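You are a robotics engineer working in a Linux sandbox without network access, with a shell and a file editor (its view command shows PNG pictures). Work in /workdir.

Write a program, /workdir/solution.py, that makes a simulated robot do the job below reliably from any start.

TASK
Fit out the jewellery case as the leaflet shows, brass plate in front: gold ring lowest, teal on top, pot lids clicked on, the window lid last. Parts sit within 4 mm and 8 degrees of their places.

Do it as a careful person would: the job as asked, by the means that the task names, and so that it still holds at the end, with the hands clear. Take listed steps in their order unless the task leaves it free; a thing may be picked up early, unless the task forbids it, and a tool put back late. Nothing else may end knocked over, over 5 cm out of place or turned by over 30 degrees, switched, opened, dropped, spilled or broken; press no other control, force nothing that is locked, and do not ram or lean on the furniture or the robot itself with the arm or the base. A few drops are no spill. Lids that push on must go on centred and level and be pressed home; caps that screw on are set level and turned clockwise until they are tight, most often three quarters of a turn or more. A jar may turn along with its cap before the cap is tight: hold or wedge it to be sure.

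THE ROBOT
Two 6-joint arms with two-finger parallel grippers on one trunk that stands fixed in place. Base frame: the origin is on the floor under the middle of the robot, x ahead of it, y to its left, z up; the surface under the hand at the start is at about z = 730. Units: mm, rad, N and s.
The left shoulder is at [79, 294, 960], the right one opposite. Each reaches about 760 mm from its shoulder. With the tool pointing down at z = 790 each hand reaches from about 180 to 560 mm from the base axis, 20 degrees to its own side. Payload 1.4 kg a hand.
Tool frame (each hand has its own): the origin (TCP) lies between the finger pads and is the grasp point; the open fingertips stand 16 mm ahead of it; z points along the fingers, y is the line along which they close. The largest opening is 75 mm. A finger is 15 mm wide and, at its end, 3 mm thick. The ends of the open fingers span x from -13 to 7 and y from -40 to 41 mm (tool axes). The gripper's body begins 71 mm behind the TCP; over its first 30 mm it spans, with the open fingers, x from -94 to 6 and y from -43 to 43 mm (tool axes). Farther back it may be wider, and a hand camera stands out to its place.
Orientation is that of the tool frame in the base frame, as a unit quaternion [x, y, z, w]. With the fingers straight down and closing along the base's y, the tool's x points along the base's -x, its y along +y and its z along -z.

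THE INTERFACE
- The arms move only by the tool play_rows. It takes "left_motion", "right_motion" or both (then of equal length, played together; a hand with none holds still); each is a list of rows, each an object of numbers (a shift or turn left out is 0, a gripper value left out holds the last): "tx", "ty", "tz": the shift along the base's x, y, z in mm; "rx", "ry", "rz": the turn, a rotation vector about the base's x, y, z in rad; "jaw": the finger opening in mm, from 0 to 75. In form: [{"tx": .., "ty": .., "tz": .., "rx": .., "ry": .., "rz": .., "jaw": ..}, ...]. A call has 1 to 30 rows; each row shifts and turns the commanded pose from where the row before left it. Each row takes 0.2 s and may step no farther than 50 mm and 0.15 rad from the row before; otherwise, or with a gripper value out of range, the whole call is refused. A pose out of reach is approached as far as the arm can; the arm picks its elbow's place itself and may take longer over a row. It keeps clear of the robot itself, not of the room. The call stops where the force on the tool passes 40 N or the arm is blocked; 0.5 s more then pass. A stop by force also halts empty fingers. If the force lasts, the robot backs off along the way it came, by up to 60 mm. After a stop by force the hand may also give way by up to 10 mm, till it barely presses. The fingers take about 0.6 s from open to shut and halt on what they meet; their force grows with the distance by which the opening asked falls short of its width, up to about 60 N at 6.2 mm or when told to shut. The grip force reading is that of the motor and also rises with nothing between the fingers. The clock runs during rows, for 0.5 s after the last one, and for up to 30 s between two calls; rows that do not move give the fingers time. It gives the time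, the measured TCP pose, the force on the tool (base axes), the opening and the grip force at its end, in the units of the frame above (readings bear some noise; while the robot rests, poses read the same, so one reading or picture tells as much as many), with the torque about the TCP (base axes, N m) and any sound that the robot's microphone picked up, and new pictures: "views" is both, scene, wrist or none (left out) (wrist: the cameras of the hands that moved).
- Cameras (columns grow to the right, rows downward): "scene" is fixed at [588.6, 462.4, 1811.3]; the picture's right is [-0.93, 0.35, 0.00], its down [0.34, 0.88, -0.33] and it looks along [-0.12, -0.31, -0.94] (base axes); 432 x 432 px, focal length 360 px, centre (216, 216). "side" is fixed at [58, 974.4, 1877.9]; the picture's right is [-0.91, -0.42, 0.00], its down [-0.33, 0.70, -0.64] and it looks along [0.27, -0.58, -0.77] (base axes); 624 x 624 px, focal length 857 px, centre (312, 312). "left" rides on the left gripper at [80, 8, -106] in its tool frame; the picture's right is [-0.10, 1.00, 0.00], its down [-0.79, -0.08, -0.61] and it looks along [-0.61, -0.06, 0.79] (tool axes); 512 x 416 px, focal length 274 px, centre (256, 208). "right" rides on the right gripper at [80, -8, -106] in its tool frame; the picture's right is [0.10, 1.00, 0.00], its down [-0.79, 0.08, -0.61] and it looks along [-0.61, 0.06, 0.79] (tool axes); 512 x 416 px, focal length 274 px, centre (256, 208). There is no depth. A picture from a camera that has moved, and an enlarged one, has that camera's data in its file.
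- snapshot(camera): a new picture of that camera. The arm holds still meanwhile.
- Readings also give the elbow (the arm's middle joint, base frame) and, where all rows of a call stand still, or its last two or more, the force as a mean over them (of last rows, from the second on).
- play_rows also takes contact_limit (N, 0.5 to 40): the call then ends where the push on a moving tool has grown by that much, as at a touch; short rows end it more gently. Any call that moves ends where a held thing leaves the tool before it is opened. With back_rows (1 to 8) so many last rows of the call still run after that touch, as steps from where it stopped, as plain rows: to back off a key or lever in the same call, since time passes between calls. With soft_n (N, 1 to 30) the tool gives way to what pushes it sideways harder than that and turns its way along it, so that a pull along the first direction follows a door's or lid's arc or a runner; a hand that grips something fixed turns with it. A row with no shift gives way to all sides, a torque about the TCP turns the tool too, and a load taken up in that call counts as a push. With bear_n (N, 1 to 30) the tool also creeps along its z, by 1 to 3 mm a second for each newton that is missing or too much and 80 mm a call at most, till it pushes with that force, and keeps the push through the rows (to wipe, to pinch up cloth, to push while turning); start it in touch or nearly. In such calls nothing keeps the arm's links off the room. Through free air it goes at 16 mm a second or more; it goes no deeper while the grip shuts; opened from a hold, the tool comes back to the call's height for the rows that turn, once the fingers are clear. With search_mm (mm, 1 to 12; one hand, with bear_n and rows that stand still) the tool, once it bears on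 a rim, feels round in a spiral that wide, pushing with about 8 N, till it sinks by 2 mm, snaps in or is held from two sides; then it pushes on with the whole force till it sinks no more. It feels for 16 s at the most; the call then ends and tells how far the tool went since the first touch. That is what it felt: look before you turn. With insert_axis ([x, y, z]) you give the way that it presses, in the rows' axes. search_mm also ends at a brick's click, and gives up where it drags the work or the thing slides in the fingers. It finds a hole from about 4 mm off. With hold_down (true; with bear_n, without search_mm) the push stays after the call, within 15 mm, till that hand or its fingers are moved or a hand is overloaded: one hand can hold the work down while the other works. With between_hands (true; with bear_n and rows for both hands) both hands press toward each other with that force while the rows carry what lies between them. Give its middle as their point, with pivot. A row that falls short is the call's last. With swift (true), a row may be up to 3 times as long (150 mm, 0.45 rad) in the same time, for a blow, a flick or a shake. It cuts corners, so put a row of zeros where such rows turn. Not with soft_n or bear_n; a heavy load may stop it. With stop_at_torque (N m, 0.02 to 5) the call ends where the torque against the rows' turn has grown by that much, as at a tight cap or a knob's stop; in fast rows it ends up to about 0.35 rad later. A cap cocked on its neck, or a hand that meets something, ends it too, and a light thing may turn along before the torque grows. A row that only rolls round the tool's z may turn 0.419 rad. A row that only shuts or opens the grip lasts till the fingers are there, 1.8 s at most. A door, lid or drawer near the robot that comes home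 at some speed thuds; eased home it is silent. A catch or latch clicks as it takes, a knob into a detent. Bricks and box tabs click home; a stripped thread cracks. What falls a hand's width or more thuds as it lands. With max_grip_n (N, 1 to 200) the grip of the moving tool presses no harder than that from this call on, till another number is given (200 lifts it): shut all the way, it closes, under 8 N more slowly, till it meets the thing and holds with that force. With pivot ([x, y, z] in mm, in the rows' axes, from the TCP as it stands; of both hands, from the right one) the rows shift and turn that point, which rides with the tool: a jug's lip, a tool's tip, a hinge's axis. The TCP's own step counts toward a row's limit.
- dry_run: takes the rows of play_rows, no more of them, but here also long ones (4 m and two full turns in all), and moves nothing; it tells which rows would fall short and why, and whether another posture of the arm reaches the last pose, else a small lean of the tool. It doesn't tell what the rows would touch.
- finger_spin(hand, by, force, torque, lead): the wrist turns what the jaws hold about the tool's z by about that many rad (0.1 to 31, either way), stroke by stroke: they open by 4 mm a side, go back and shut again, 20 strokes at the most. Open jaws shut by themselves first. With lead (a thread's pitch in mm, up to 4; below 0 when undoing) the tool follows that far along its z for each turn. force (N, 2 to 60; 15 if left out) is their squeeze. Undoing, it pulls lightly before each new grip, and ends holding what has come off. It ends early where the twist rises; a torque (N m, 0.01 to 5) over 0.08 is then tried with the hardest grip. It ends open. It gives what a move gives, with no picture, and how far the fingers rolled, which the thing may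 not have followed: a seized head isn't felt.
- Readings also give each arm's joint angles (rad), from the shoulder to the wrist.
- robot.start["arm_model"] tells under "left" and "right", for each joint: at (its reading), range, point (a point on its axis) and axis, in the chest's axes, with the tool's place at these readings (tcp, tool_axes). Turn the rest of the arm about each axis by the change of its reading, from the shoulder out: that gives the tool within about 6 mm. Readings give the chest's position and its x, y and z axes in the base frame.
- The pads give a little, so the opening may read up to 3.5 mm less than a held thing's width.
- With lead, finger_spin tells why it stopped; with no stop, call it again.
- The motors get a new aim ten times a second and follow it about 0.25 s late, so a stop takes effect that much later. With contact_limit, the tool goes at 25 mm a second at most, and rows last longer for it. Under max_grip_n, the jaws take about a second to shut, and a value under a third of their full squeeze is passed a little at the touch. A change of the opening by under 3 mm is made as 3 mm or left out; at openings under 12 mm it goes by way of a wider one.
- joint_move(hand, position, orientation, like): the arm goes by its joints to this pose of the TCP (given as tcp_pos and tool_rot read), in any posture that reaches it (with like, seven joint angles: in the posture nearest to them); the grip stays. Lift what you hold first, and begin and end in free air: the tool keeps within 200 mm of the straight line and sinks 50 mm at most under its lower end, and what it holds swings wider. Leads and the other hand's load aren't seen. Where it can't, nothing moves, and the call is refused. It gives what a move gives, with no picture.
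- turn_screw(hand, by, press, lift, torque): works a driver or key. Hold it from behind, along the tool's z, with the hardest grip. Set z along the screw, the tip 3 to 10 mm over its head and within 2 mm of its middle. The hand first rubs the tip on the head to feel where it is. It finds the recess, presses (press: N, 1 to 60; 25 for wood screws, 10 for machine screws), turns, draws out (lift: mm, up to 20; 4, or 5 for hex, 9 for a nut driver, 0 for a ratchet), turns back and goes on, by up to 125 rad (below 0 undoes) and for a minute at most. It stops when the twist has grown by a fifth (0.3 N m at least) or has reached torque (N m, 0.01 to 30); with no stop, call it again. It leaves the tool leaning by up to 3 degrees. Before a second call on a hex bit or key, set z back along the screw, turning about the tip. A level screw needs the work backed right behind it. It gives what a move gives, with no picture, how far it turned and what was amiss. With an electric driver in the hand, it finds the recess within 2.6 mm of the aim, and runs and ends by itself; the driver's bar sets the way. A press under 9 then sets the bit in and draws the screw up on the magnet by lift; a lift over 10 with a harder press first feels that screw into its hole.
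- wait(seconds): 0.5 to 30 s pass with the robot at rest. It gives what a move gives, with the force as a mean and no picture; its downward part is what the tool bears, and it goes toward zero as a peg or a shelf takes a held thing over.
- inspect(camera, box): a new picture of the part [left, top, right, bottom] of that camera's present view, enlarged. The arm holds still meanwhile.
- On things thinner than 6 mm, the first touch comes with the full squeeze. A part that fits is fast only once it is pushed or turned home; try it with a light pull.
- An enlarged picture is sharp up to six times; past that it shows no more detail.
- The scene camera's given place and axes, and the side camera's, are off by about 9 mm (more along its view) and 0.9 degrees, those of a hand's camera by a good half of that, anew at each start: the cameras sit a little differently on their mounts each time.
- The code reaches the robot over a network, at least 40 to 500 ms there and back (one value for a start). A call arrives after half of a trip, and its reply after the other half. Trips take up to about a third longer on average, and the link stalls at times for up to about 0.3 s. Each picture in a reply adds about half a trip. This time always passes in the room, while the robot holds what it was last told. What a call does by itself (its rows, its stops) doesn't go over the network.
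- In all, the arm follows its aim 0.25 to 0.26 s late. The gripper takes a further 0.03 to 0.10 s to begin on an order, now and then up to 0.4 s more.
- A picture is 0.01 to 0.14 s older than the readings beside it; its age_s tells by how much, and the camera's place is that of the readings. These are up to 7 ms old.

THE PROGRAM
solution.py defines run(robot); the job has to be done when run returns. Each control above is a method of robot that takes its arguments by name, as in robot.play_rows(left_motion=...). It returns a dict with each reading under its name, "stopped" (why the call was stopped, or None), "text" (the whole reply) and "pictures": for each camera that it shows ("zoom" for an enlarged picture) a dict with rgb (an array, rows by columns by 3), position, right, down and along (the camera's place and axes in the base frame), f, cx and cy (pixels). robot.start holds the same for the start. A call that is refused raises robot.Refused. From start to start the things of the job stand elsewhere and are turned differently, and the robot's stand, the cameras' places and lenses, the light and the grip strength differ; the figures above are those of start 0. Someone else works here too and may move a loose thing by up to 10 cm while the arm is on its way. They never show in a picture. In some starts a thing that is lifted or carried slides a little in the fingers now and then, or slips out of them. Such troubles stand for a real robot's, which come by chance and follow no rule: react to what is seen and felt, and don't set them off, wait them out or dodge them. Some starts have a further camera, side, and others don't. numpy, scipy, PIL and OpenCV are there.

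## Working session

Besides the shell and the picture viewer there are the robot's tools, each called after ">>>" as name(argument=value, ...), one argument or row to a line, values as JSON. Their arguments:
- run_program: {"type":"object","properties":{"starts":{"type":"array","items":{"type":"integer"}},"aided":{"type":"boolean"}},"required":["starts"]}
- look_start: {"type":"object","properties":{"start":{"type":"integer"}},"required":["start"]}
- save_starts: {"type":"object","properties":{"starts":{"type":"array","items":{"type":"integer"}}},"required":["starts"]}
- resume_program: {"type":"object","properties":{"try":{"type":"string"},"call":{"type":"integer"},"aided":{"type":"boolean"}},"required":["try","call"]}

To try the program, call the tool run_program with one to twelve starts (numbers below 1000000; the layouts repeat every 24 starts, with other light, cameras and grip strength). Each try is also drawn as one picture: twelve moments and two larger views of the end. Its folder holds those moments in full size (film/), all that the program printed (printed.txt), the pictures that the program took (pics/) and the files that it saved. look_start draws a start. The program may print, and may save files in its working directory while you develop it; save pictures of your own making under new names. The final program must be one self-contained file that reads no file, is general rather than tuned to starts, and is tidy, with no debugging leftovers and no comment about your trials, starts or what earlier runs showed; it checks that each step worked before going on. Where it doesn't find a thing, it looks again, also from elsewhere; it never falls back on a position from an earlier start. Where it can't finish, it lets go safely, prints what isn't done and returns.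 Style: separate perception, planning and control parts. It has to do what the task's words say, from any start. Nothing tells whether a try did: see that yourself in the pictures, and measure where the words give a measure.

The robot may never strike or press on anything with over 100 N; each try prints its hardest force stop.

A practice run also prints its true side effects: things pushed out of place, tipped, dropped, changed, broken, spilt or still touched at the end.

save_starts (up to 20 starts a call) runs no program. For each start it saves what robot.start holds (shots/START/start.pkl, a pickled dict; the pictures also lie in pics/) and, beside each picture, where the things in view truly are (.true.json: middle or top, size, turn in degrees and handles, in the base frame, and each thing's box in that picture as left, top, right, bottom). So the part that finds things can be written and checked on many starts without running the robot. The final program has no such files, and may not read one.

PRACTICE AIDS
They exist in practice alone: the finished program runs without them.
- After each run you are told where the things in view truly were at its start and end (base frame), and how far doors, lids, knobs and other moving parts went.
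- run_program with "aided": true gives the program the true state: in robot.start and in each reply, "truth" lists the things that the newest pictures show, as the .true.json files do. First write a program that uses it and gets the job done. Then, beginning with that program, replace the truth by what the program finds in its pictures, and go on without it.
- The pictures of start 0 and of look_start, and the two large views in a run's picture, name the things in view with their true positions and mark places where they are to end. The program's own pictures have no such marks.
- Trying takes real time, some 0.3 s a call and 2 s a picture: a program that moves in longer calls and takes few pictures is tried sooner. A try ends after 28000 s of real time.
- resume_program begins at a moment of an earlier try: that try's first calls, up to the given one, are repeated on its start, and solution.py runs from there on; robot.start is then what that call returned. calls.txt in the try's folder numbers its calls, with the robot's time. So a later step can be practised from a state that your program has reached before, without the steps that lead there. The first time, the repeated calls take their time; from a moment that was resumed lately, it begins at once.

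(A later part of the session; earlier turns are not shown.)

```bash
cd /workdir; cat src/50_plan.py
```

```text
# ============================================================================ planning

CRUISE = MAT + 74
Move = namedtuple('Move', 'hand grasp start opening release parting halt cost')


def bearing(hand, point):
    way = point - hand.kinematics.base
    return np.arctan2(way[1], way[0])


def view_poses(hand, point, distances, leans, scene, floor=CRUISE):
    """Safe postures in which the camera sees a point clear of the fingers: joint angles and cameras."""
    axes = np.array([tool_axes(yaw + bearing(hand, point), lean, side) for yaw, lean, side in grid(span(1.5, 0.375), leans, span(0.4, 0.4))])
    ahead = np.array([distance * unit(np.array([0, -above, 1])) for distance, above in grid(distances, [0.25, 0.42])])
    poses = np.repeat(axes, len(ahead), axis=0)
    poses[:, :3, 3] = point - apply(axes @ hand.calibration.mount, ahead).reshape(-1, 3)
    q, room = hand.kinematics.solve(poses)
    poses, q = poses[room > 0.14], q[room > 0.14]
    skin = apply(poses, Gripper(75).skin()[::2])
    safe = (skin[..., 2].min(1) > floor) & (stand_room(skin).min(1) > 25) & (scene.leaflet_room(skin).min(1) > 25)
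    return q[safe], poses[safe] @ hand.calibration.mount


def sight(cameras, spots):
    """How well each camera shows each spot beyond its fingers, and the direction in which it sees it."""
    way = spots - cameras[:, None, :3, 3]
    x, y, z = np.moveaxis(way @ cameras[:, :3, :3], -1, 0)
    framed = (np.abs(x) < 0.8 * z) & (y > -0.66 * z) & (y < -0.16 * z)
    return framed * np.abs(unit(way)[..., 2]) ** 1.5 * np.minimum(300 / norm(way, axis=-1), 1.3), unit(way)


def lookout(hand, scene, spots, known=(), floor=CRUISE + 10):
    """The posture that adds most to what the known views show of some spots, and how much it adds."""
    options = [view_poses(hand, spot, [220, 290, 370, 460], np.arange(-0.45, 0.8, 0.2), scene, floor) for spot in spots[::len(spots) // 9 + 1]]
    q, cameras = map(np.concatenate, zip(*options))
    if not len(q):
        return None, 0.0
    gain, directions = sight(cameras, spots)
    for view in known:
        quality, direction = sight(view.camera[None], spots)
        alike = np.exp(-(norm(directions - direction, axis=-1) / 0.35) ** 2)
        gain *= 1 - np.minimum(quality / 0.6, 1) * (0.6 + 0.4 * alike)
    gain = gain.mean(1) / (1 + 0.04 * np.abs(q - hand.q).sum(1))
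    return q[gain.argmax()], gain.max()


def clearance(limbs, others):
    return (norm(limbs[:, None, :3] - others[:, :3], axis=-1) - limbs[:, None, 3] - others[:, 3]).min()


def watch_post(helper, hand, scene, part, pose):
    """A posture, clear of the working hand, from which the helper best sees what that hand's camera cannot of a held part."""
    tool, middle = pose @ hand.grasp.pose, apply(pose, part.shape.core.mean(0))
    working = np.vstack([hand.kinematics.limbs(q) for q in (hand.q, hand.kinematics.solve(shift(-30 * Z) @ tool)[0])])
    q, cameras = view_poses(helper, middle, [270, 330, 400, 480], np.arange(-0.1, 1.1, 0.15), scene, CRUISE + 5)
    way = unit(cameras[:, :3, 3] - middle)
    merit = (0.25 + np.abs(way @ tool[:3, 1])) * np.minimum(way[:, 2] / 0.5, 1) / norm(cameras[:, :3, 3] - middle, axis=1) ** 0.5
    core = apply(pose, part.shape.core)
    blockers = [Body(Gripper(hand.gap), tool), Body(CASE, scene.case)]
    options = []
    for k in np.argsort(-merit):
        if clearance(helper.kinematics.limbs(q[k]), working) > 55:
            view = View(helper.robot.start['pictures'][helper.side], cameras[k], [Body(Gripper(75), helper.kinematics.pose(q[k]))])
            options.append((merit[k] * view.sees(core, blockers, 15).mean(), k))
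            if len(options) == 40:
                break
    for _, k in sorted(options, reverse=True):
        path = helper.kinematics.solve(np.array(route(helper, helper.kinematics.pose(q[k]), scene)))[0]
        if min(clearance(helper.kinematics.limbs(each), working) for each in path) > 45:
            return q[k]
    return None


def calibration_tour(hand, scene, count):
    """Postures that differ as much as they can and all show the case from safely above."""
    options = view_poses(hand, apply(scene.case, [0, 0, 30]), [230, 300, 380], [-0.15, 0.1, 0.35, 0.6], scene, MAT + 120)[0]
    chosen, scale = [hand.q], np.array([1, 1.5, 1.2, 1.2, 2, 0.6])
    while len(chosen) <= count:
        chosen.append(options[norm((options[:, None] - chosen) * scale, axis=2).min(1).argmax()])
    tour, rest = chosen[:1], chosen[1:]
    while rest:
        tour.append(rest.pop(int(np.argmin(np.abs(np.array(rest) - tour[-1]).max(1)))))
    return tour[1:]


def straight(start, goal):
    """Poses along the straight way from one pose to another."""
    step = difference(goal, start)
    count = int(max(norm(step[:3]) / 8, norm(step[3:]) / 0.05)) + 1
    return [nudged(start, step * (k + 1) / count) for k in range(count)]


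def route(hand, goal, scene, load=np.zeros((0, 3))):
    """Poses along a way to the goal: up, across at a safe height and clear of the leaflet, and down."""
    points = np.vstack([Gripper(75).skin(), load])
    first, last = hover_over(hand.pose, load), hover_over(goal, load)
    ends = [hand.kinematics.confined(hand.kinematics.solve(pose)[0]) for pose in (first, last)]
    across = np.array([hover_over(hand.kinematics.pose(q), load) for q in np.linspace(*ends, 25)[1:-1]])
    ramp = np.minimum(np.arange(1, 24), np.arange(23, 0, -1)).clip(0, 4) / 4
    for _ in range(4):
        lack = np.maximum(30 * ramp - scene.leaflet_room(apply(across, points)).min(1), 0)
        across[:, 0, 3] -= np.maximum(lack, gaussian_filter1d(1.5 * lack, 2.5) * ramp)
        lack = np.maximum(25 * ramp - stand_room(apply(across, points)).min(1), 0)
        across[:, [0, 2], 3] += 0.7 * np.maximum(lack, gaussian_filter1d(1.5 * lack, 2.5) * ramp)[:, None]
    return straight(hand.pose, first) + list(across) + [last] + straight(last, goal)


def posture_costs(hand, tools):
    """How awkward it is for an arm to hold its tool at each pose and to lift it from there."""
    q, room = hand.kinematics.solve(tools)
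    room = np.minimum(room, hand.kinematics.solve(shift(Z * 70) @ tools)[1] + 0.05)
    slant = np.arccos(np.clip(-tools[..., 2, 2], -1, 1))
    cost = 1.5 * slant ** 2 + 40 * np.maximum(0.35 - room, 0) ** 2 + 0.1 * q[..., 5] ** 2 + 0.5 * q[..., 4] ** 2
    return np.where((room > 0.03) & (slant < 1.1), cost, np.inf)


def crowding_costs(tools, opening, scene, part, ground):
    """How nearly the hand, opened so far, touches other things at each tool pose."""
    skin = Gripper(opening).skin()
    margin = np.interp(skin[:, 2], [-70, -20], [5, 0])
    points = apply(tools, skin)
    above = (points[..., 2] - ground - margin).min(1)
    cost = np.where(above > -0.5, 0.1 * np.maximum(3 - above, 0) ** 2, np.inf)
    for room in scene.leaflet_room(points).min(1), stand_room(points).min(1) + 3:
        cost += np.where(room > 3, 0.005 * np.maximum(25 - room, 0) ** 2, np.inf)
    row, column = np.nonzero((points[..., 2] < MAT + 70) & np.isfinite(cost)[:, None])
    points = points[row, column]
    for body in scene.bodies(but=part):
        wanted = 4.0 if Body(CASE, scene.case).distance(body.pose[None, :3, 3], 60)[0] < 45 else 10.0
        near = np.flatnonzero(np.abs(points[:, :2] - body.pose[:2, 3]).max(1) < norm(body.high[:2]) + 16)
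        room = np.full(len(tools), wanted)
        np.minimum.at(room, row[near], body.distance(points[near], 16) - margin[column[near]])
        cost += np.where(room > 0.05 * wanted, 4 * (1 - room / wanted) ** 2, np.inf)
    return cost


def release_opening(width):
    return min(max(width + 4, 13), 75)


def pick_openings(width):
    """Openings with which to come down on a thing, each with its cost."""
    return [(min(width + 20, 75), 0.0), (min(width + 10, 75), 1.0), (release_opening(width), 3.0)]


def release_openings(width):
    """Openings with which to let go of a thing, each with its cost."""
    return [(opening, 0.15 * cost) for opening, cost in pick_openings(width)]


def repeat_costs(hand, tools, part):
    """How much each tool pose resembles those with which the hand has had no luck at this part."""
    cost = np.zeros(tools.shape[:-2])
    for side, tool in part.failures:
        turned = norm(tools[..., :3, :3] - tool[:3, :3], axis=(-2, -1)) / 0.4
        cost += 2.5 * (side == hand.side) * np.exp(-turned ** 2 - (norm(tools[..., :3, 3] - tool[:3, 3], axis=-1) / 30) ** 2)
    return cost


def sway(hand, kind, pose):
    """The motion that takes a part from its place to where it is when it has just swung in, near side first."""
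    gate = kind.gates[-1]
    if not gate.dip:
        return None
    return shift(gate.dip * Z - 2 * outward_of(hand, pose)) @ entry(hand, kind, pose, gate)[0] @ inverse(pose)


def grasp_table(hand, scene, part, grasps, variants, openings, ground, motion=None):
    """For each grasp of a part its least cost over some (pose, cost) variants, with that pose and opening.

    If a motion is given, there has to be room for that as well.
    """
    poses = np.array([pose @ twin for pose, _ in variants for twin in part.kind.twins])
    tools = poses[:, None] @ np.array([grasp.pose for grasp in grasps])
    base = posture_costs(hand, tools) + repeat_costs(hand, tools, part)
    base += np.repeat([cost for _, cost in variants], len(part.kind.twins))[:, None]
    widths = np.array([grasp.width for grasp in grasps])
    cost, chosen = np.full(base.shape, np.inf), np.zeros(base.shape)
    for width in np.unique(widths):
        for opening, extra in openings(width):
            todo = (base + extra < cost.min(0)) & (widths == width)
            if todo.any():
                fresh = np.full(base.shape, np.inf)
                crowding = crowding_costs(tools[todo], opening, scene, part, ground)
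                if motion is not None:
                    crowding = np.maximum(crowding, crowding_costs(motion @ tools[todo], width, scene, part, ground))
                fresh[todo] = base[todo] + extra + crowding
                cost, chosen = np.minimum(cost, fresh), np.where(fresh < cost, opening, chosen)
    best, columns = cost.argmin(0), np.arange(len(grasps))
    return cost[best, columns], poses[best], chosen[best, columns]


def lowest(shape, pose):
    return apply(pose, shape.hull)[:, 2].min()


def pick_variants(part):
    """The part's pose, and for light blocks and racked dividers also poses into which closing fingers will ease it."""
    variants = [(part.pose, 0.0)]
    if part.kind in (ROLL, PILLOW) and not part.inside:
        centre = apply(part.pose, [0, 0, 18])
        variants += [(turn(Z * angle * DEG, centre) @ part.pose, 0.22 * abs(angle)) for angle in (10, -10, 20, -20)]
        if tilt_of(part.pose) < 0.5:
            variants += [(part.pose @ turn(X * angle * DEG, 20 * Z), 0.25 * abs(angle)) for angle in (8, -8, 14, -14)]
    if part.racked:
        variants += [(part.pose @ turn(X * angle * DEG, 4 * Z), 0.15 * abs(angle)) for angle in (4, -4, 7, -7)]
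    return variants


def halts(hands, scene, part):
    """Roomy spots on the mat where a part can be put down for a new grasp: handy for both arms, or for one."""
    spots = apply(scene.table, grid(np.arange(-185, 90, 15), np.arange(-410, 420, 15), [0]))
    spots[:, 2] = MAT
    room = np.min([body.distance(spots + Z * height, 90) for body in scene.bodies(but=part) for height in (6, 20)], axis=0)
    room -= norm(part.shape.hull[:, :2], axis=1).max()
    reaches = [norm(spots[:, :2] - hand.kinematics.base[:2], axis=1) for hand in hands]
    chosen = []
    for reach in [np.maximum(*reaches)] * 3 + reaches:
        cost = np.where(room > 8, np.abs(reach - 420) / 30 - np.minimum(room, 35) / 15, np.inf)
        if np.isfinite(cost.min()):
            chosen.append(spots[cost.argmin()])
            room[norm(spots - chosen[-1], axis=1) < 50] = 0
    return chosen


def destination(scene, part):
    """Where a part belongs now: in the case, and in line with the parts that it goes onto or between."""
    place = part.place.copy()
    if part.onto:
        place[:2, 3] = np.mean([apply(inverse(scene.case) @ other.pose, 28 * Z)[:2] for other in part.onto], axis=0)
    return scene.case @ place


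def nearest_twin(kind, pose, near):
    """Of the poses that look the same as this one, that which is turned least from another."""
    if kind.round:
        return pose @ turn(Z * yaw_of(inverse(pose) @ near))
    return min(pose @ kind.twins, key=lambda twin: norm(difference(twin, near)[3:]))


def outward_of(hand, pose):
    return unit((pose[:3, 3] - hand.kinematics.base) * [1, 1, 0])


def entry(hand, kind, pose, gate):
    """A part's pose tipped so that its near side enters a gate first, and weights that turn a miss there into shares of the play."""
    outward = outward_of(hand, pose)
    arms = kind.feet @ pose[:3, :3].T * [1, 1, 0]
    reach = arms @ outward
    spin = np.linalg.lstsq(np.cross(arms, Z), gate.dip * reach / max(reach.max(), 15), rcond=1e-3)[0]
    axes = _spin(2, np.arctan2(outward[1], outward[0]) if kind.round else yaw_of(pose))
    tilts = 1.7 / np.maximum(np.abs(kind.feet[:, 1::-1]).max(0), 35)
    return turn(spin, pose[:3, 3]) @ pose, np.kron(np.eye(2), axes.T) / np.r_[gate.play[:2], 1, tilts, gate.play[2]][:, None]


def hover_over(tool, load=np.zeros((0, 3))):
    """The tool pose raised until the hand and its load are clear of everything on the table."""
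    points = apply(tool, np.vstack([Gripper(75).skin(), load]))
    levels = np.where(stand_room(points * [1, 1, 0]) < 15, STAND_TOP + 15, CRUISE)
    return shift(Z * max(0, (levels - points[:, 2]).max())) @ tool


def order_by_reach(hands, scene):
    """Within the leaflet's step for the soft parts and the post, take the near ones first: they are in the way of the far."""
    slots = [k for k, part in enumerate(scene.parts) if part.kind in (POST, PILLOW, ROLL)]
    places = [part.place for part in scene.parts if part.kind is ROLL]
    ordered = sorted((scene.parts[k] for k in slots), key=lambda part: min(norm(part.pose[:3, 3] - hand.kinematics.base) for hand in hands))
    for k, part in zip(slots, ordered):
        scene.parts[k], part.place = part, places.pop(0) if part.kind is ROLL else part.place
    rolls = [part for part in ordered if part.kind is ROLL]
    rolls[-1].onto = rolls[:-1]


def find_blocker(hands, scene, part):
    """The loose part without which an arm could take this one, if there is any."""
    loose = [other for other in scene.parts if other is not part and not other.inside and other.kind.radius < 50 and other.pose is not None]
    loose.sort(key=lambda other: norm(other.pose[:3, 3] - part.pose[:3, 3]))
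    trial = copy.copy(scene)
    for count, other in enumerate(loose[:5], 1):
        trial.parts = [each for each in scene.parts if each not in loose[:count]]
        if plan_move(hands, trial, part):
            return other
    return None


def plan_press(hands, scene, part):
    """The hand, and its tool pose, with which shut fingers press most squarely on the middle of a pot lid."""
    grasps, options = pinches(0, [(0, 0, 14)]), []
    for hand in hands:
        costs, poses, _ = grasp_table(hand, scene, part, grasps, [(destination(scene, part), 0.0)], lambda _: [(0, 0.0)], MAT)
        tools = poses @ np.array([grasp.pose for grasp in grasps])
        costs += 6 * (1 + tools[:, 2, 2])
        options.append((costs.min(), hand, tools[costs.argmin()]))
    return min(options, key=lambda option: option[0])[1:]


def plan_move(hands, scene, part, holder=None, aside=False):
    """The next move on the cheapest way of a part to its place: straight there, or to a halt for a new grasp.

    If a hand holds the part already, the move goes on from the grip that it has. A part that is only to be
    put aside goes to a halt. Gives None where there is no way.
    """
    def tables(variants, openings, ground, motions=(None, None)):
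        rows = [grasp_table(hand, scene, part, grasps, variants, openings, ground, motion) for hand, motion in zip(hands, motions)]
        return [np.array(column) for column in zip(*rows)]

    grasps = part.kind.grasps + ([holder.grasp] if holder else [])
    goal, own = destination(scene, part), np.array([grasp.cost for grasp in grasps])
    pick, starts, openings = tables(pick_variants(part), pick_openings, lowest(part.shape, part.pose))
    if holder:
        pick[:] = np.inf
        pick[hands.index(holder), -1] = 0
    onward, releases, partings = tables([(goal @ pose, cost) for pose, cost in part.kind.releases], release_openings, MAT,
                                        [sway(hand, part.kind, goal) for hand in hands])
    halting = np.zeros(onward.shape, bool)
    if not np.isfinite(pick.min()):
        return None
    if aside or (part.kind.radius < 50 and (pick + own + onward).min() > onward.min() + 4.5):
        rests = part.kind.rests if part.kind is ROLL and tilt_of(part.pose) > 0.5 else part.kind.rests[:1]
        tipped = UPRIGHT + (rocked((0, 10.5, 0), (12, 20), 0.1) if len(rests) > 1 else [])
        stops = []
        for spot, rest in itertools.product(halts(hands, scene, part), rests):
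            upright = tilt_of(rest) < 0.1
            for yaw in [0] if part.kind.round else np.arange(0, 180 if upright else 360, 30) * DEG:
                pose = standing(*spot, yaw) @ rest
                put = tables([(pose @ change, cost) for change, cost in (tipped if upright else UPRIGHT)], release_openings, MAT)
                stops.append((put, tables([(pose, 0.0)], pick_openings, MAT)[0]))
        for _ in rests:
            known = np.zeros(onward.shape) if aside else onward.copy()
            onward[aside] = np.inf
            for (put, poses, gaps), again in stops:
                via = put + 3 + (again + own + known).min()
                better = via < onward
                onward[better], releases[better], partings[better], halting[better] = via[better], poses[better], gaps[better], True
    total = pick + own + onward
    best = np.unravel_index(total.argmin(), total.shape)
    if not np.isfinite(total[best]):
        return None
    return Move(hands[best[0]], grasps[best[1]], inverse(part.pose) @ starts[best], openings[best],
                releases[best] if halting[best] else inverse(goal) @ releases[best], partings[best], halting[best], total[best])
```

```bash
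cd /workdir; cat src/70_job.py
```

```text
# ============================================================================ the job

SURE, GOOD = 0.42, 0.72

# A part is lined up this far over a gate; after each catch it is aimed with the next of these shifts.
HEADROOM = 3.2
AIMS = np.array([(0, 0), (0, 0), (0.5, 0.4), (-0.5, -0.4), (0, 0), (0.6, -0.5), (-0.6, 0.5)])


class Job:
    """Looks, picks, places and checks, one part after the other."""

    def __init__(self, robot):
        self.hands = [Hand(robot, side) for side in ('left', 'right')]
        self.hands[1].partner, self.hands[0].partner = self.hands
        self.scene = Scene(standing(400, 130, MAT))
        self.busy, self.helper, self.done = set(self.hands), None, []

    # ------------------------------------------------------------------ moving about

    def travel(self, hand, goal, **options):
        """Take a hand, and the part that it holds, to a tool pose; the other hand gets out of the way first."""
        for other in self.busy - {hand}:
            self.park(other)
        self.busy.add(hand)
        hand.travel(route(hand, goal, self.scene, hand.cargo), **options)

    def park(self, hand):
        side = np.sign(hand.kinematics.base[1])
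        hand.travel(route(hand, shift([250, side * 560, 1000]) @ tool_axes(side * 0.9, 0.1), self.scene))
        self.busy.discard(hand)
        self.helper = None

    def look_from(self, hand, q, jaw=75):
        self.travel(hand, hand.kinematics.pose(q), jaw=jaw, look=True)
        return hand.view()

    def nearest_hand(self, point):
        return min(self.hands, key=lambda hand: norm(point - hand.kinematics.base))

    # ------------------------------------------------------------------ finding things

    def sight_case(self, hand, reach, swing):
        """Add what the hand's camera sees of the empty case and of the fingers to the calibration."""
        view = hand.view()
        fingers, case = find_fingers(view, hand), find_case(view, self.scene.case, reach, swing)
        log('  sight', hand.side, round(fingers.support * 100), round(case.support * 100), case.count, difference(case.pose, self.scene.case)[:3]) #dev
        if fingers.support > 0.5:
            hand.calibration.finger_sightings.append(sighting_of(hand, view, fingers, [0.3] * 3 + [0.002] * 3))
        if case.support < 0.5 or case.count < 150:
            return False
        hand.calibration.case_sightings.append(sighting_of(hand, view, case, [0.4] * 3 + [0.0015] * 3))
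        self.scene.case = calibrate([each.calibration for each in self.hands], case.pose if reach > 100 else self.scene.case)
        self.scene.table = self.scene.case.copy()
        return True

    def calibrate(self, hand, spots, reach):
        """Find the case by looking at some spots, then learn the arm's errors from views of it."""
        known = []
        for spot in spots:
            q, _ = lookout(hand, self.scene, spot + grid(span(reach / 2, reach / 2), span(reach, reach), [30]), known, MAT + 170)
            if q is not None:
                known.append(self.look_from(hand, q))
                if self.sight_case(hand, reach + 30, 0.2):
                    break
        else:
            raise Trouble('the case was not found')
        for count, q in enumerate(calibration_tour(hand, self.scene, 6)):
            self.look_from(hand, q, jaw=(55, 35, 75)[count % 3])
            self.sight_case(hand, 30 if count < 2 else 15, 0.1 * (count < 2))
        if len(hand.calibration.case_sightings) < 4:
            raise Trouble(f'the {hand.side} camera did not see the case often enough')

    def scan(self, hand, spots, views, enough, most):
        """Take further views of some spots for as long as they add enough."""
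        for _ in range(most):
            q, gain = lookout(hand, self.scene, spots, views)
            log('  scan', hand.side, round(gain * 100)) #dev
            if gain < enough:
                break
            views.append(self.look_from(hand, q, jaw=0))

    def scan_table(self, hand, views, enough):
        spots = apply(self.table_area[0], grid(*(span(half, 45) for half in self.table_area[1]), [15]))
        mine = [self.nearest_hand(spot) is hand and not self.scene.within_case(shift(spot)) for spot in spots]
        self.scan(hand, spots[mine], views, enough, 5)

    @property
    def table_area(self):
        return self.scene.table @ shift([-40, -30, 0]), (230, 450)

    def survey(self):
        """Calibrate both arms and find every part."""
        scene, views = self.scene, []
        for hand in self.hands:
            if hand is self.hands[0]:
                self.calibrate(hand, [np.array([500, y, MAT]) for y in (130, 130, 280, 0, -150)], 150)
            else:
                self.calibrate(hand, [scene.case[:3, 3]] * 3, 40)
            self.scan_table(hand, views, 0.05)
        model = Scene(scene.case)
        model.add_rack(np.eye(4))
        rack = model.loaded_rack()
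        large, small = [rack, scene.parts[-1]], scene.parts[3:-1]
        for swing in (0.1, 0.5, np.pi):
            large = find_parts(views, scene, large, self.table_area, swing)
            if rack.pose is not None and scene.rack is None:
                scene.add_rack(rack.pose)
            small = find_parts(views, scene, small, self.table_area)
            if not large + small:
                keep('survey', views, scene.bodies()) #dev
                return order_by_reach(self.hands, scene)
            for hand in self.hands[::-1]:
                self.scan_table(hand, views, 0.008)
        raise Trouble('not found: ' + ', '.join(part.name for part in large + small))

    def search(self, hand, part):
        """Find a part, or the rack with it, that is not where it was: first round there, then all over the table."""
        thing = self.scene.loaded_rack() if part.racked else part
        scene = self.scene.without_rack() if part.racked else self.scene
        last, views = thing.pose, [hand.view()]
        spots = apply(surroundings(last)[0], grid(span(120, 40), span(120, 40), [15]))
        for each in [None] * 3 + self.hands:
            if each:
                self.scan_table(each, views, 0.03)
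            else:
                self.scan(hand, spots, views, 0.01, 1)
            if not find_parts(views, scene, [thing], self.table_area if each else surroundings(last)):
                keep('found ' + part.name, views[-3:], [thing.body]) #dev
                return self.scene.move_rack(thing.pose) if part.racked else None
            thing.pose = last
        raise Trouble(f'the {part.name} was not found again')

    def spot(self, view, part, reach, swing=0.2):
        """Look for a loose part near where it was last seen; tells whether it is there."""
        if part.racked:
            score, fit = locate(view, self.scene.loaded_rack(), self.scene.rack.pose, reach, [], swing / 3, GLARE)
            log('  rack', round(score * 100), fit.count, difference(fit.pose, self.scene.rack.pose) * [1, 1, 1, 57, 57, 57]) #dev
            if score > SURE:
                self.scene.move_rack(fit.pose)
            return score > SURE
        score, fit = locate(view, part, part.pose, reach, self.scene.bodies(but=part), swing, GLARE)
        log('  spot', part.name, round(score * 100), fit.count, difference(fit.pose, part.pose) * [1, 1, 1, 57, 57, 57]) #dev
        if score > SURE:
            part.pose = nearest_twin(part.kind, fit.pose, part.pose)
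        return score > SURE

    def spot_neighbours(self, view, part, offset):
        """Bring the things near a part up to date; they were thought to be off by about the same offset, or have been moved."""
        scene = self.scene
        for other in scene.parts:
            near = other is not part and not other.inside and other.kind.radius < 50 and norm(other.pose[:2, 3] - part.pose[:2, 3]) < 200
            if near and view.sees(apply(shift(offset) @ other.pose, other.shape.core), scene.bodies(but=other), 10).mean() > 0.8:
                last = other.pose
                if not self.spot(view, other, 8 + norm(offset)) and find_parts([view], scene, [other], surroundings(last)):
                    other.pose = last

    def sure_case(self, views, others, but, reach):
        fit = fit_case(views, self.scene, others, but, reach)
        log('  case', round(fit.support * 100), fit.count, difference(fit.pose, self.scene.case) * [1, 1, 1, 1e3, 1e3, 1e3]) #dev
        if fit.support < 0.35 or fit.count < 40:
            keep('lost case', views, [Body(CASE, fit.pose)]) #dev
            raise CaseLost('the case is not where it was')
        return fit.pose

    def search_case(self):
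        """Find the case again with a free hand's camera."""
        scene, known = self.scene, []
        spots = apply(scene.case, grid(span(120, 60), span(150, 75), [40]))
        for hand in [hand for hand in self.hands if not hand.grasp] * 2:
            q, _ = lookout(hand, scene, spots, known, MAT + 170)
            if q is not None:
                known.append(self.look_from(hand, q))
                fit = find_case(known[-1], scene.case, 110, 0.4, scene.filled_case())
                log('  search case', round(fit.support * 100), fit.count, difference(fit.pose, scene.case)) #dev
                if fit.support > 0.45 and fit.count > 150:
                    scene.move_case(standing(*fit.pose[:2, 3], scene.table[2, 3], np.arctan2(fit.pose[1, 0], fit.pose[0, 0])))
                    return

    def call_helper(self, hand, part):
        """Have the other hand's camera watch the held part, if it can get there."""
        helper = hand.partner
        q = watch_post(helper, hand, self.scene, part, shift(Z * part.kind.gates[0].height) @ nearest_twin(part.kind, destination(self.scene, part), part.pose))
        log('  helper', None if q is None else (helper.kinematics.pose(q) @ helper.calibration.mount)[:3, 3] - part.pose[:3, 3]) #dev
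        if q is not None:
            self.busy.add(helper)
            helper.travel(route(helper, helper.kinematics.pose(q), self.scene), jaw=75)
            self.helper = helper

    def watch_load(self, hand, views, part, slide):
        """Bring the grip up to date; tells how far the part has slid in it."""
        guess = hand.pose @ inverse(hand.grasp.pose)
        score, fit = fit_load(views, part, hand.pose, guess, self.scene.bodies(but=part), slide)
        step = difference(inverse(hand.pose) @ fit.pose, inverse(hand.grasp.pose))
        log('  load', round(score * 100), fit.count, step * [1, 1, 1, 1e3, 1e3, 1e3], 'gap', hand.gap) #dev
        part.pose = fit.pose if score > 0.3 else guess
        hand.grasp = hand.grasp._replace(pose=inverse(part.pose) @ hand.pose)
        return max(norm(step[:3]), 40 * norm(step[3:]))

    def watch(self, hand, part, slide=3):
        """Look at the held part and at the place where it is going."""
        scene, part.pose = self.scene, hand.pose @ inverse(hand.grasp.pose)
        views = [hand.view(), hand.closeup(apply(hand.pose, [12, 0, 22]))] if part.kind.radius < 50 else [hand.view()]
        scene.move_case(self.sure_case(views, [part.body], part, 12 if slide > 3 else 3))
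        if self.helper:
            view = self.helper.closeup(apply(part.pose, 10 * Z), 2 * part.kind.radius + 110)
            view.hands.append(hand.body)
            view.move(scene.case @ inverse(self.sure_case([view], [part.body], part, 12)))
            view.hands[1] = hand.body
            views.append(view)
        slid = self.watch_load(hand, views, part, slide)
        for other in part.onto:
            fit = refine(views[1:], other.shape, other.pose, belief([0.7, 0.7, 0.4, 0.01, 0.01, 0.02]), scene.bodies(but=other), reaches=(6, 4, 3))
            log('  onto', round(fit.support * 100), fit.count, difference(fit.pose, other.pose) * [1, 1, 1, 1e3, 1e3, 1e3]) #dev
            other.pose = fit.pose
        keep('watch ' + part.name, views, scene.bodies()) #dev
        return slid

    # ------------------------------------------------------------------ taking and placing

    def approach(self, part, aside):
        """Bring the best hand over a part and make sure where that is; gives the move to be made."""
        for _ in range(6):
            move = plan_move(self.hands, self.scene, part, aside=aside)
            if not move:
                return None
            log(' plan', part.name, describe(move, part, self.scene)) #dev
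            hand, before = move.hand, part.pose
            self.travel(hand, hover_over(part.pose @ move.start @ move.grasp.pose), jaw=75, look=True)
            if part.inside:
                return move
            if self.spot(hand.view(), part, 22):
                self.spot_neighbours(hand.view(), part, part.pose[:3, 3] - before[:3, 3])
                keep('hover ' + part.name, [hand.view()], self.scene.bodies()) #dev
            else:
                keep('gone ' + part.name, [hand.view()], self.scene.bodies()) #dev
                self.search(hand, part)
                continue
            step = difference(part.pose, before)
            if norm(step[:3]) < 5 and norm(step[3:]) < 0.07:
                return move
        raise Trouble(f'the {part.name} does not stay in one place')

    def pick(self, part, move):
        """Come down on a part, grip it and lift it."""
        hand, width = move.hand, move.grasp.width
        tool = part.pose @ move.start @ move.grasp.pose
        rise = apply(part.pose, part.shape.hull)[:, 2].max() + 4 - apply(tool, Gripper.TIP * Z)[2]
        part.failures.append((hand.side, tool))
        hand.set_jaw(move.opening)
        hand.go(straight(hand.pose, shift(Z * rise) @ tool), speed=14)
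        if part.inside:
            self.scene.move_case(self.sure_case([hand.view()], [part.body], part, 6))
        else:
            view = hand.view() if part.kind.radius > 50 else hand.closeup(apply(tool, 10 * Z))
            found = self.spot(view, part, 4, 0.05)
            keep('pick ' + part.name, [view], [part.body]) #dev
            if not found:
                raise Trouble(f'the {part.name} is not under the hand')
        tool = part.pose @ move.start @ move.grasp.pose
        leeway = np.clip((move.opening - width) / 8, 0.6, 1.3)
        tolerance = [leeway, leeway, 1.5, 0.015, 0.015, 0.015]
        hand.trim(shift(Z * rise) @ tool, Gripper.TIP * Z, tolerance)
        if hand.sink(tool, Gripper.TIP * Z, tolerance, 6) > 4.2:
            raise Trouble(f'the fingers did not get down beside the {part.name}')
        hand.set_jaw(0, max_grip_n=part.kind.squeeze)
        log('  gap', hand.gap, 'of', width, hand.reply[hand.side + '_gripper_force']) #dev
        if not width - 4.8 < hand.gap < width + 2.5:
            raise Trouble(f'the fingers did not close on the {part.name}')
        hand.grasp, hand.load, part.inside, part.racked = move.grasp, part, False, False
        part.failures.pop()
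        hand.rise()

    def let_go(self, hand, opening, pose):
        """Open the fingers on a part that will come to rest at a pose, and draw the hand up."""
        part, hand.grasp, hand.load = hand.load, None, None
        part.pose, part.inside = pose, self.scene.within_case(pose)
        hand.relax()
        hand.set_jaw(opening)
        hand.rise()

    def carry(self, part, move, aside):
        """Bring a held part over the end of its move; if it has slid on the way, the move is planned anew."""
        hand = move.hand
        for _ in range(4):
            release = move.release if move.halt else destination(self.scene, part) @ move.release
            self.travel(hand, hover_over(release @ hand.grasp.pose, hand.cargo), look=True)
            if not hand.holding:
                raise Trouble(f'the {part.name} has left the fingers')
            part.pose = hand.pose @ inverse(hand.grasp.pose)
            if part.kind.watched and not move.halt and not self.helper:
                self.call_helper(hand, part)
            slid = self.watch_load(hand, [hand.view()], part, 8) if move.halt else self.watch(hand, part, 8)
            if slid < (4 if part.kind.radius < 50 else 8):
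                break
            move = plan_move(self.hands, self.scene, part, hand, aside) or move
            log(' replan', part.name, describe(move, part, self.scene)) #dev
        return move

    def put_down(self, part, move):
        """Set a held part down at a halt."""
        hand = move.hand
        tool = move.release @ hand.grasp.pose
        hand.go(straight(hand.pose, shift(Z * 12) @ tool), speed=14)
        hand.sink(shift(-12 * Z) @ tool, np.zeros(3), [1.5, 1.5, 1, 0.02, 0.02, 0.03])
        pose = hand.pose @ inverse(hand.grasp.pose)
        self.let_go(hand, move.parting, pose if tilt_of(pose) > 0.7 else standing(*pose[:2, 3], lowest(part.shape, pose), yaw_of(pose)))

    def pose_over(self, part, release, height, aim=(0, 0)):
        """The pose at a height over a part's release pose, shifted by an aim along and across its place."""
        goal = nearest_twin(part.kind, destination(self.scene, part) @ release, part.pose)
        return shift((self.scene.case @ part.place)[:3, :3] @ np.r_[aim, height]) @ goal

    def line_up(self, hand, part, pose):
        """Bring a held part to a pose close by."""
        tool = pose @ hand.grasp.pose
        log('  line up', hand.miss(tool, hand.foot) * [1, 1, 1, 1e3, 1e3, 1e3]) #dev
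        if norm(hand.miss(tool, hand.foot)[:3]) > 4:
            hand.go(straight(hand.pose, tool), speed=8, free=False)
        hand.trim(tool, hand.foot, part.kind.tolerance, 3)

    def thread(self, hand, part, release, gate, aim):
        """Line a held part up finely and swing it into a narrow gate; tells whether it seems to be in."""
        for _ in range(5):
            pose, weights = entry(hand, part.kind, self.pose_over(part, release, gate.height, aim), gate)
            if hand.poise(pose @ hand.grasp.pose, hand.foot, weights, part.kind.tolerance, HEADROOM + gate.dip):
                break
            self.watch(hand, part)
        depth = np.clip(gate.height - gate.dip, 1.5, 4)
        short = hand.swing(hand.foot, pose[2, 3] - depth)
        log('  swung %.1f of %.1f' % (depth - short, depth), weights @ hand.miss(pose @ hand.grasp.pose, hand.foot), hand.force[2]) #dev
        return short < depth + 0.5

    def work_past(self, hand, part, release, gate, below):
        """Lower a held part through a gate to a height below it, lining it up anew for as long as it catches."""
        kind, strays = part.kind, 0
        for count, aim in enumerate(AIMS):
            if gate.play:
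                entered = self.thread(hand, part, release, gate, aim)
            else:
                entered = True
                if count:
                    self.line_up(hand, part, self.pose_over(part, release, gate.height + HEADROOM + 2, aim))
                    self.watch(hand, part)
                self.line_up(hand, part, self.pose_over(part, release, gate.height + HEADROOM, aim))
            if entered and not hand.snapped:
                hand.sink(self.pose_over(part, release, below, aim) @ hand.grasp.pose, hand.foot, kind.tolerance, kind.stride)
            if hand.snapped:
                return
            self.watch(hand, part)
            heights = apply(part.pose, kind.feet)[:, 2] - self.pose_over(part, release, 0)[2, 3]
            log('  GATE', part.name, round(gate.height), 'try', count, 'to %.1f: %.1f %.1f' % (below, heights.mean(), heights.max()), difference(part.pose, self.pose_over(part, release, 0)) * [1, 1, 1, 1e3, 1e3, 1e3]) #dev
            if heights.mean() < max(below, 0) + 3.2 and (not gate.play or heights.max() < gate.height - 0.7):
                return
            strays += norm(difference(part.pose, self.pose_over(part, release, 0))[:2]) > 5
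            if strays == 2:
                break
        part.failures.append((hand.side, self.pose_over(part, release, 0) @ hand.grasp.pose))
        raise Trouble(f'the {part.name} does not go in')

    def insert(self, part, move):
        """Lower a held part to its place, gate by gate, and let go of it there."""
        hand, kind = move.hand, part.kind
        floor = lowest(part.shape, move.release)
        gates = [gate._replace(height=gate.height - floor) for gate in kind.gates if gate.height > floor] + [Gate(0)] * (not kind.snug)
        stops = [gate.height + gate.dip + HEADROOM for gate in gates] + [-1]
        pose = self.pose_over(part, move.release, stops[0] + 1)
        self.line_up(hand, part, entry(hand, kind, pose, gates[0])[0] if gates[0].play else pose)
        self.watch(hand, part)
        for gate, below in zip(gates, stops[1:]):
            self.work_past(hand, part, move.release, gate, below)
        self.let_go(hand, move.parting, nearest_twin(kind, destination(self.scene, part), part.pose))

    def click_on(self, part):
        """Press a pot lid with shut fingers, harder and harder, unless it has snapped on; tells whether it has."""
        for _ in range(2):
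            if self.hands[0].snapped:
                break
            hand, tool = plan_press(self.hands, self.scene, part)
            self.travel(hand, hover_over(tool), jaw=0, look=True)
            tool = inverse(part.pose) @ tool
            self.scene.move_case(self.sure_case([hand.view()], [], None, 12))
            tool = part.pose @ tool
            hand.go(straight(hand.pose, shift(9 * Z) @ tool), speed=14)
            hand.trim(shift(8 * Z) @ tool, Gripper.TIP * Z, [1.5, 1.5, 3, 0.05, 0.05, 0.1], 3)
            hand.sink(shift(-2 * Z) @ tool, Gripper.TIP * Z, [1.5, 1.5, 1, 0.05, 0.05, 0.1], 6)
            for _ in range(4):
                if not hand.snapped:
                    hand.press(5.5)
                    log('  pressed', hand.side, round(np.arccos(-tool[2, 2]) / DEG), hand.miss(tool, Gripper.TIP * Z)[:3], hand.force) #dev
            hand.rise()
        return self.hands[0].snapped

    # ------------------------------------------------------------------ checking

    def good_view(self, part, known=()):
        """A hand whose camera has been brought to where it shows a part well."""
        spots = apply(part.pose, part.shape.core[:6])
        for hand in self.busy if not known else ():
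            if sight((hand.pose @ hand.calibration.mount)[None], spots)[0].mean() > 0.85 and hand.gap > 70:
                return hand
        options = [(hand, *lookout(hand, self.scene, spots, known)) for hand in self.hands]
        hand, q, _ = max(options, key=lambda option: option[2] * (1 + 0.5 * (option[0] in self.busy)))
        self.look_from(hand, q)
        return hand

    def examine(self, part):
        """Look where a part has come to rest in the case, twice if it seems amiss; gives its error as a share of what is allowed."""
        scene, closeups = self.scene, []
        for _ in range(2):
            hand, before = self.good_view(part, closeups), scene.case
            views = [hand.view(), hand.closeup(apply(part.pose, 15 * Z), max(135, 2.4 * part.kind.radius))]
            scene.move_case(self.sure_case(views, [part.body], part, 8))
            for view in closeups:
                view.move(scene.case @ inverse(before))
            closeups.append(views[1])
            score, fit = fit_seated(closeups, part, scene.bodies(but=part))
            goal = nearest_twin(part.kind, scene.case @ part.place, fit.pose)
            step = difference(fit.pose, goal)
            error = max(norm([*step[:2], max(step[2], 0)]) / 4, norm(step[3:]) / (8 * DEG))
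            log(' examine', part.name, hand.side, round(score * 100), fit.count, step * [1, 1, 1, 57, 57, 57]) #dev
            keep('examine ' + part.name, views, scene.bodies(but=part) + [Body(part.shape, fit.pose)]) #dev
            if score > SURE and error < GOOD:
                break
        part.pose = fit.pose
        return error if score > 0.3 else np.inf

    # ------------------------------------------------------------------ step by step

    def move_part(self, part, aside=False):
        """Make one move with a part: to its place or to a halt."""
        holder = next((hand for hand in self.hands if hand.grasp), None)
        if holder:
            part, aside = holder.load, aside or holder.load is not part
            move = plan_move(self.hands, self.scene, part, holder, aside)
        else:
            move = self.approach(part, aside)
        if not move:
            blocker = None if aside or holder else find_blocker(self.hands, self.scene, part)
            if not blocker:
                raise Trouble(f'no arm can take the {part.name} to its place')
            return self.move_part(blocker, aside=True)
        if not holder:
            self.pick(part, move)
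        move = self.carry(part, move, aside)
        (self.put_down if move.halt else self.insert)(part, move)

    def recover(self, trouble):
        """After a step that went wrong: draw the hands up, and look for what has been lost."""
        for hand in self.busy - {self.helper}:
            lost = hand.load if hand.grasp and not hand.holding else None
            if lost:
                lost.pose, hand.grasp, hand.load = hand.pose @ inverse(hand.grasp.pose), None, None
            elif not hand.grasp and hand.gap < 70:
                hand.set_jaw(hand.gap + 10)
            hand.rise()
            if lost:
                log('LOST', lost.name, lost.pose[:3, 3]) #dev
                self.search(hand, lost)
        if isinstance(trouble, CaseLost):
            self.search_case()

    def may_stay(self, part, repairs):
        """Whether a part in the case sits well, or well enough if it has been put right before or cannot be."""
        error = self.examine(part)
        if error < GOOD or self.hands[0].snapped:
            return True
        return error < 1.1 and (repairs > 1 or not plan_move(self.hands, self.scene, part))

    def fit_in(self, part):
        """Bring a part to its place and see that it is there, trying again where something goes wrong."""
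        for hand in self.hands:
            hand.snapped = False
        repairs, trouble = 0, None
        for _ in range(12):
            try:
                if trouble:
                    self.recover(trouble)
                    trouble = None
                if part.inside:
                    if self.may_stay(part, repairs) and (part.kind is not POT_LID or self.click_on(part)):
                        return
                    repairs += 1
                self.move_part(part)
            except Trouble as caught:
                log('TROUBLE', caught) #dev
                trouble = caught
        raise Trouble(f'the {part.name} could not be brought to its place ({trouble or "it does not sit right"})')

    def review(self, parts):
        """Look at some parts in the case again, and put right those that have been disturbed."""
        for part in parts:
            try:
                disturbed = self.examine(part) > 1.1
            except Trouble:
                disturbed = True
            if disturbed:
                self.fit_in(part)

    def do(self):
        parts = self.scene.parts
        if self.scene.rack is None: #dev
            self.survey()
        for part in parts:
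            if part.inside: continue #dev
            checkpoint(self, part) #dev
            if part.kind is WINDOW_LID:
                top_ring = [other for other in parts if other.kind is RING][-1]
                self.review([other for other in parts if other.kind in (PILLOW, ROLL, POT_LID)] + [top_ring])
            self.fit_in(part)
            if part.kind is ROLL:
                self.review(part.onto)
            self.done.append(part)

    def withdraw(self):
        """Set down whatever is still held, and take the hands away from the table."""
        for hand in self.hands:
            with contextlib.suppress(Trouble):
                if hand.holding:
                    hand.rise()
                    self.move_part(hand.load, aside=True)
            with contextlib.suppress(Trouble):
                if hand.grasp:
                    hand.sink(shift(-200 * Z) @ hand.pose, hand.foot, [2, 2, 1, 0.05, 0.05, 0.05], 7)
                    self.let_go(hand, release_opening(hand.grasp.width), hand.pose @ inverse(hand.grasp.pose))
        for hand in list(self.busy):
            with contextlib.suppress(Trouble):
                self.park(hand)


def run(robot):
    job = Job(robot)
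    try:
        job.do()
    except Trouble as trouble:
        print(f'Stopped: {trouble}.')
        print('Not done: ' + ', '.join(part.name for part in job.scene.parts if part not in job.done) + '.')
    job.withdraw()
```

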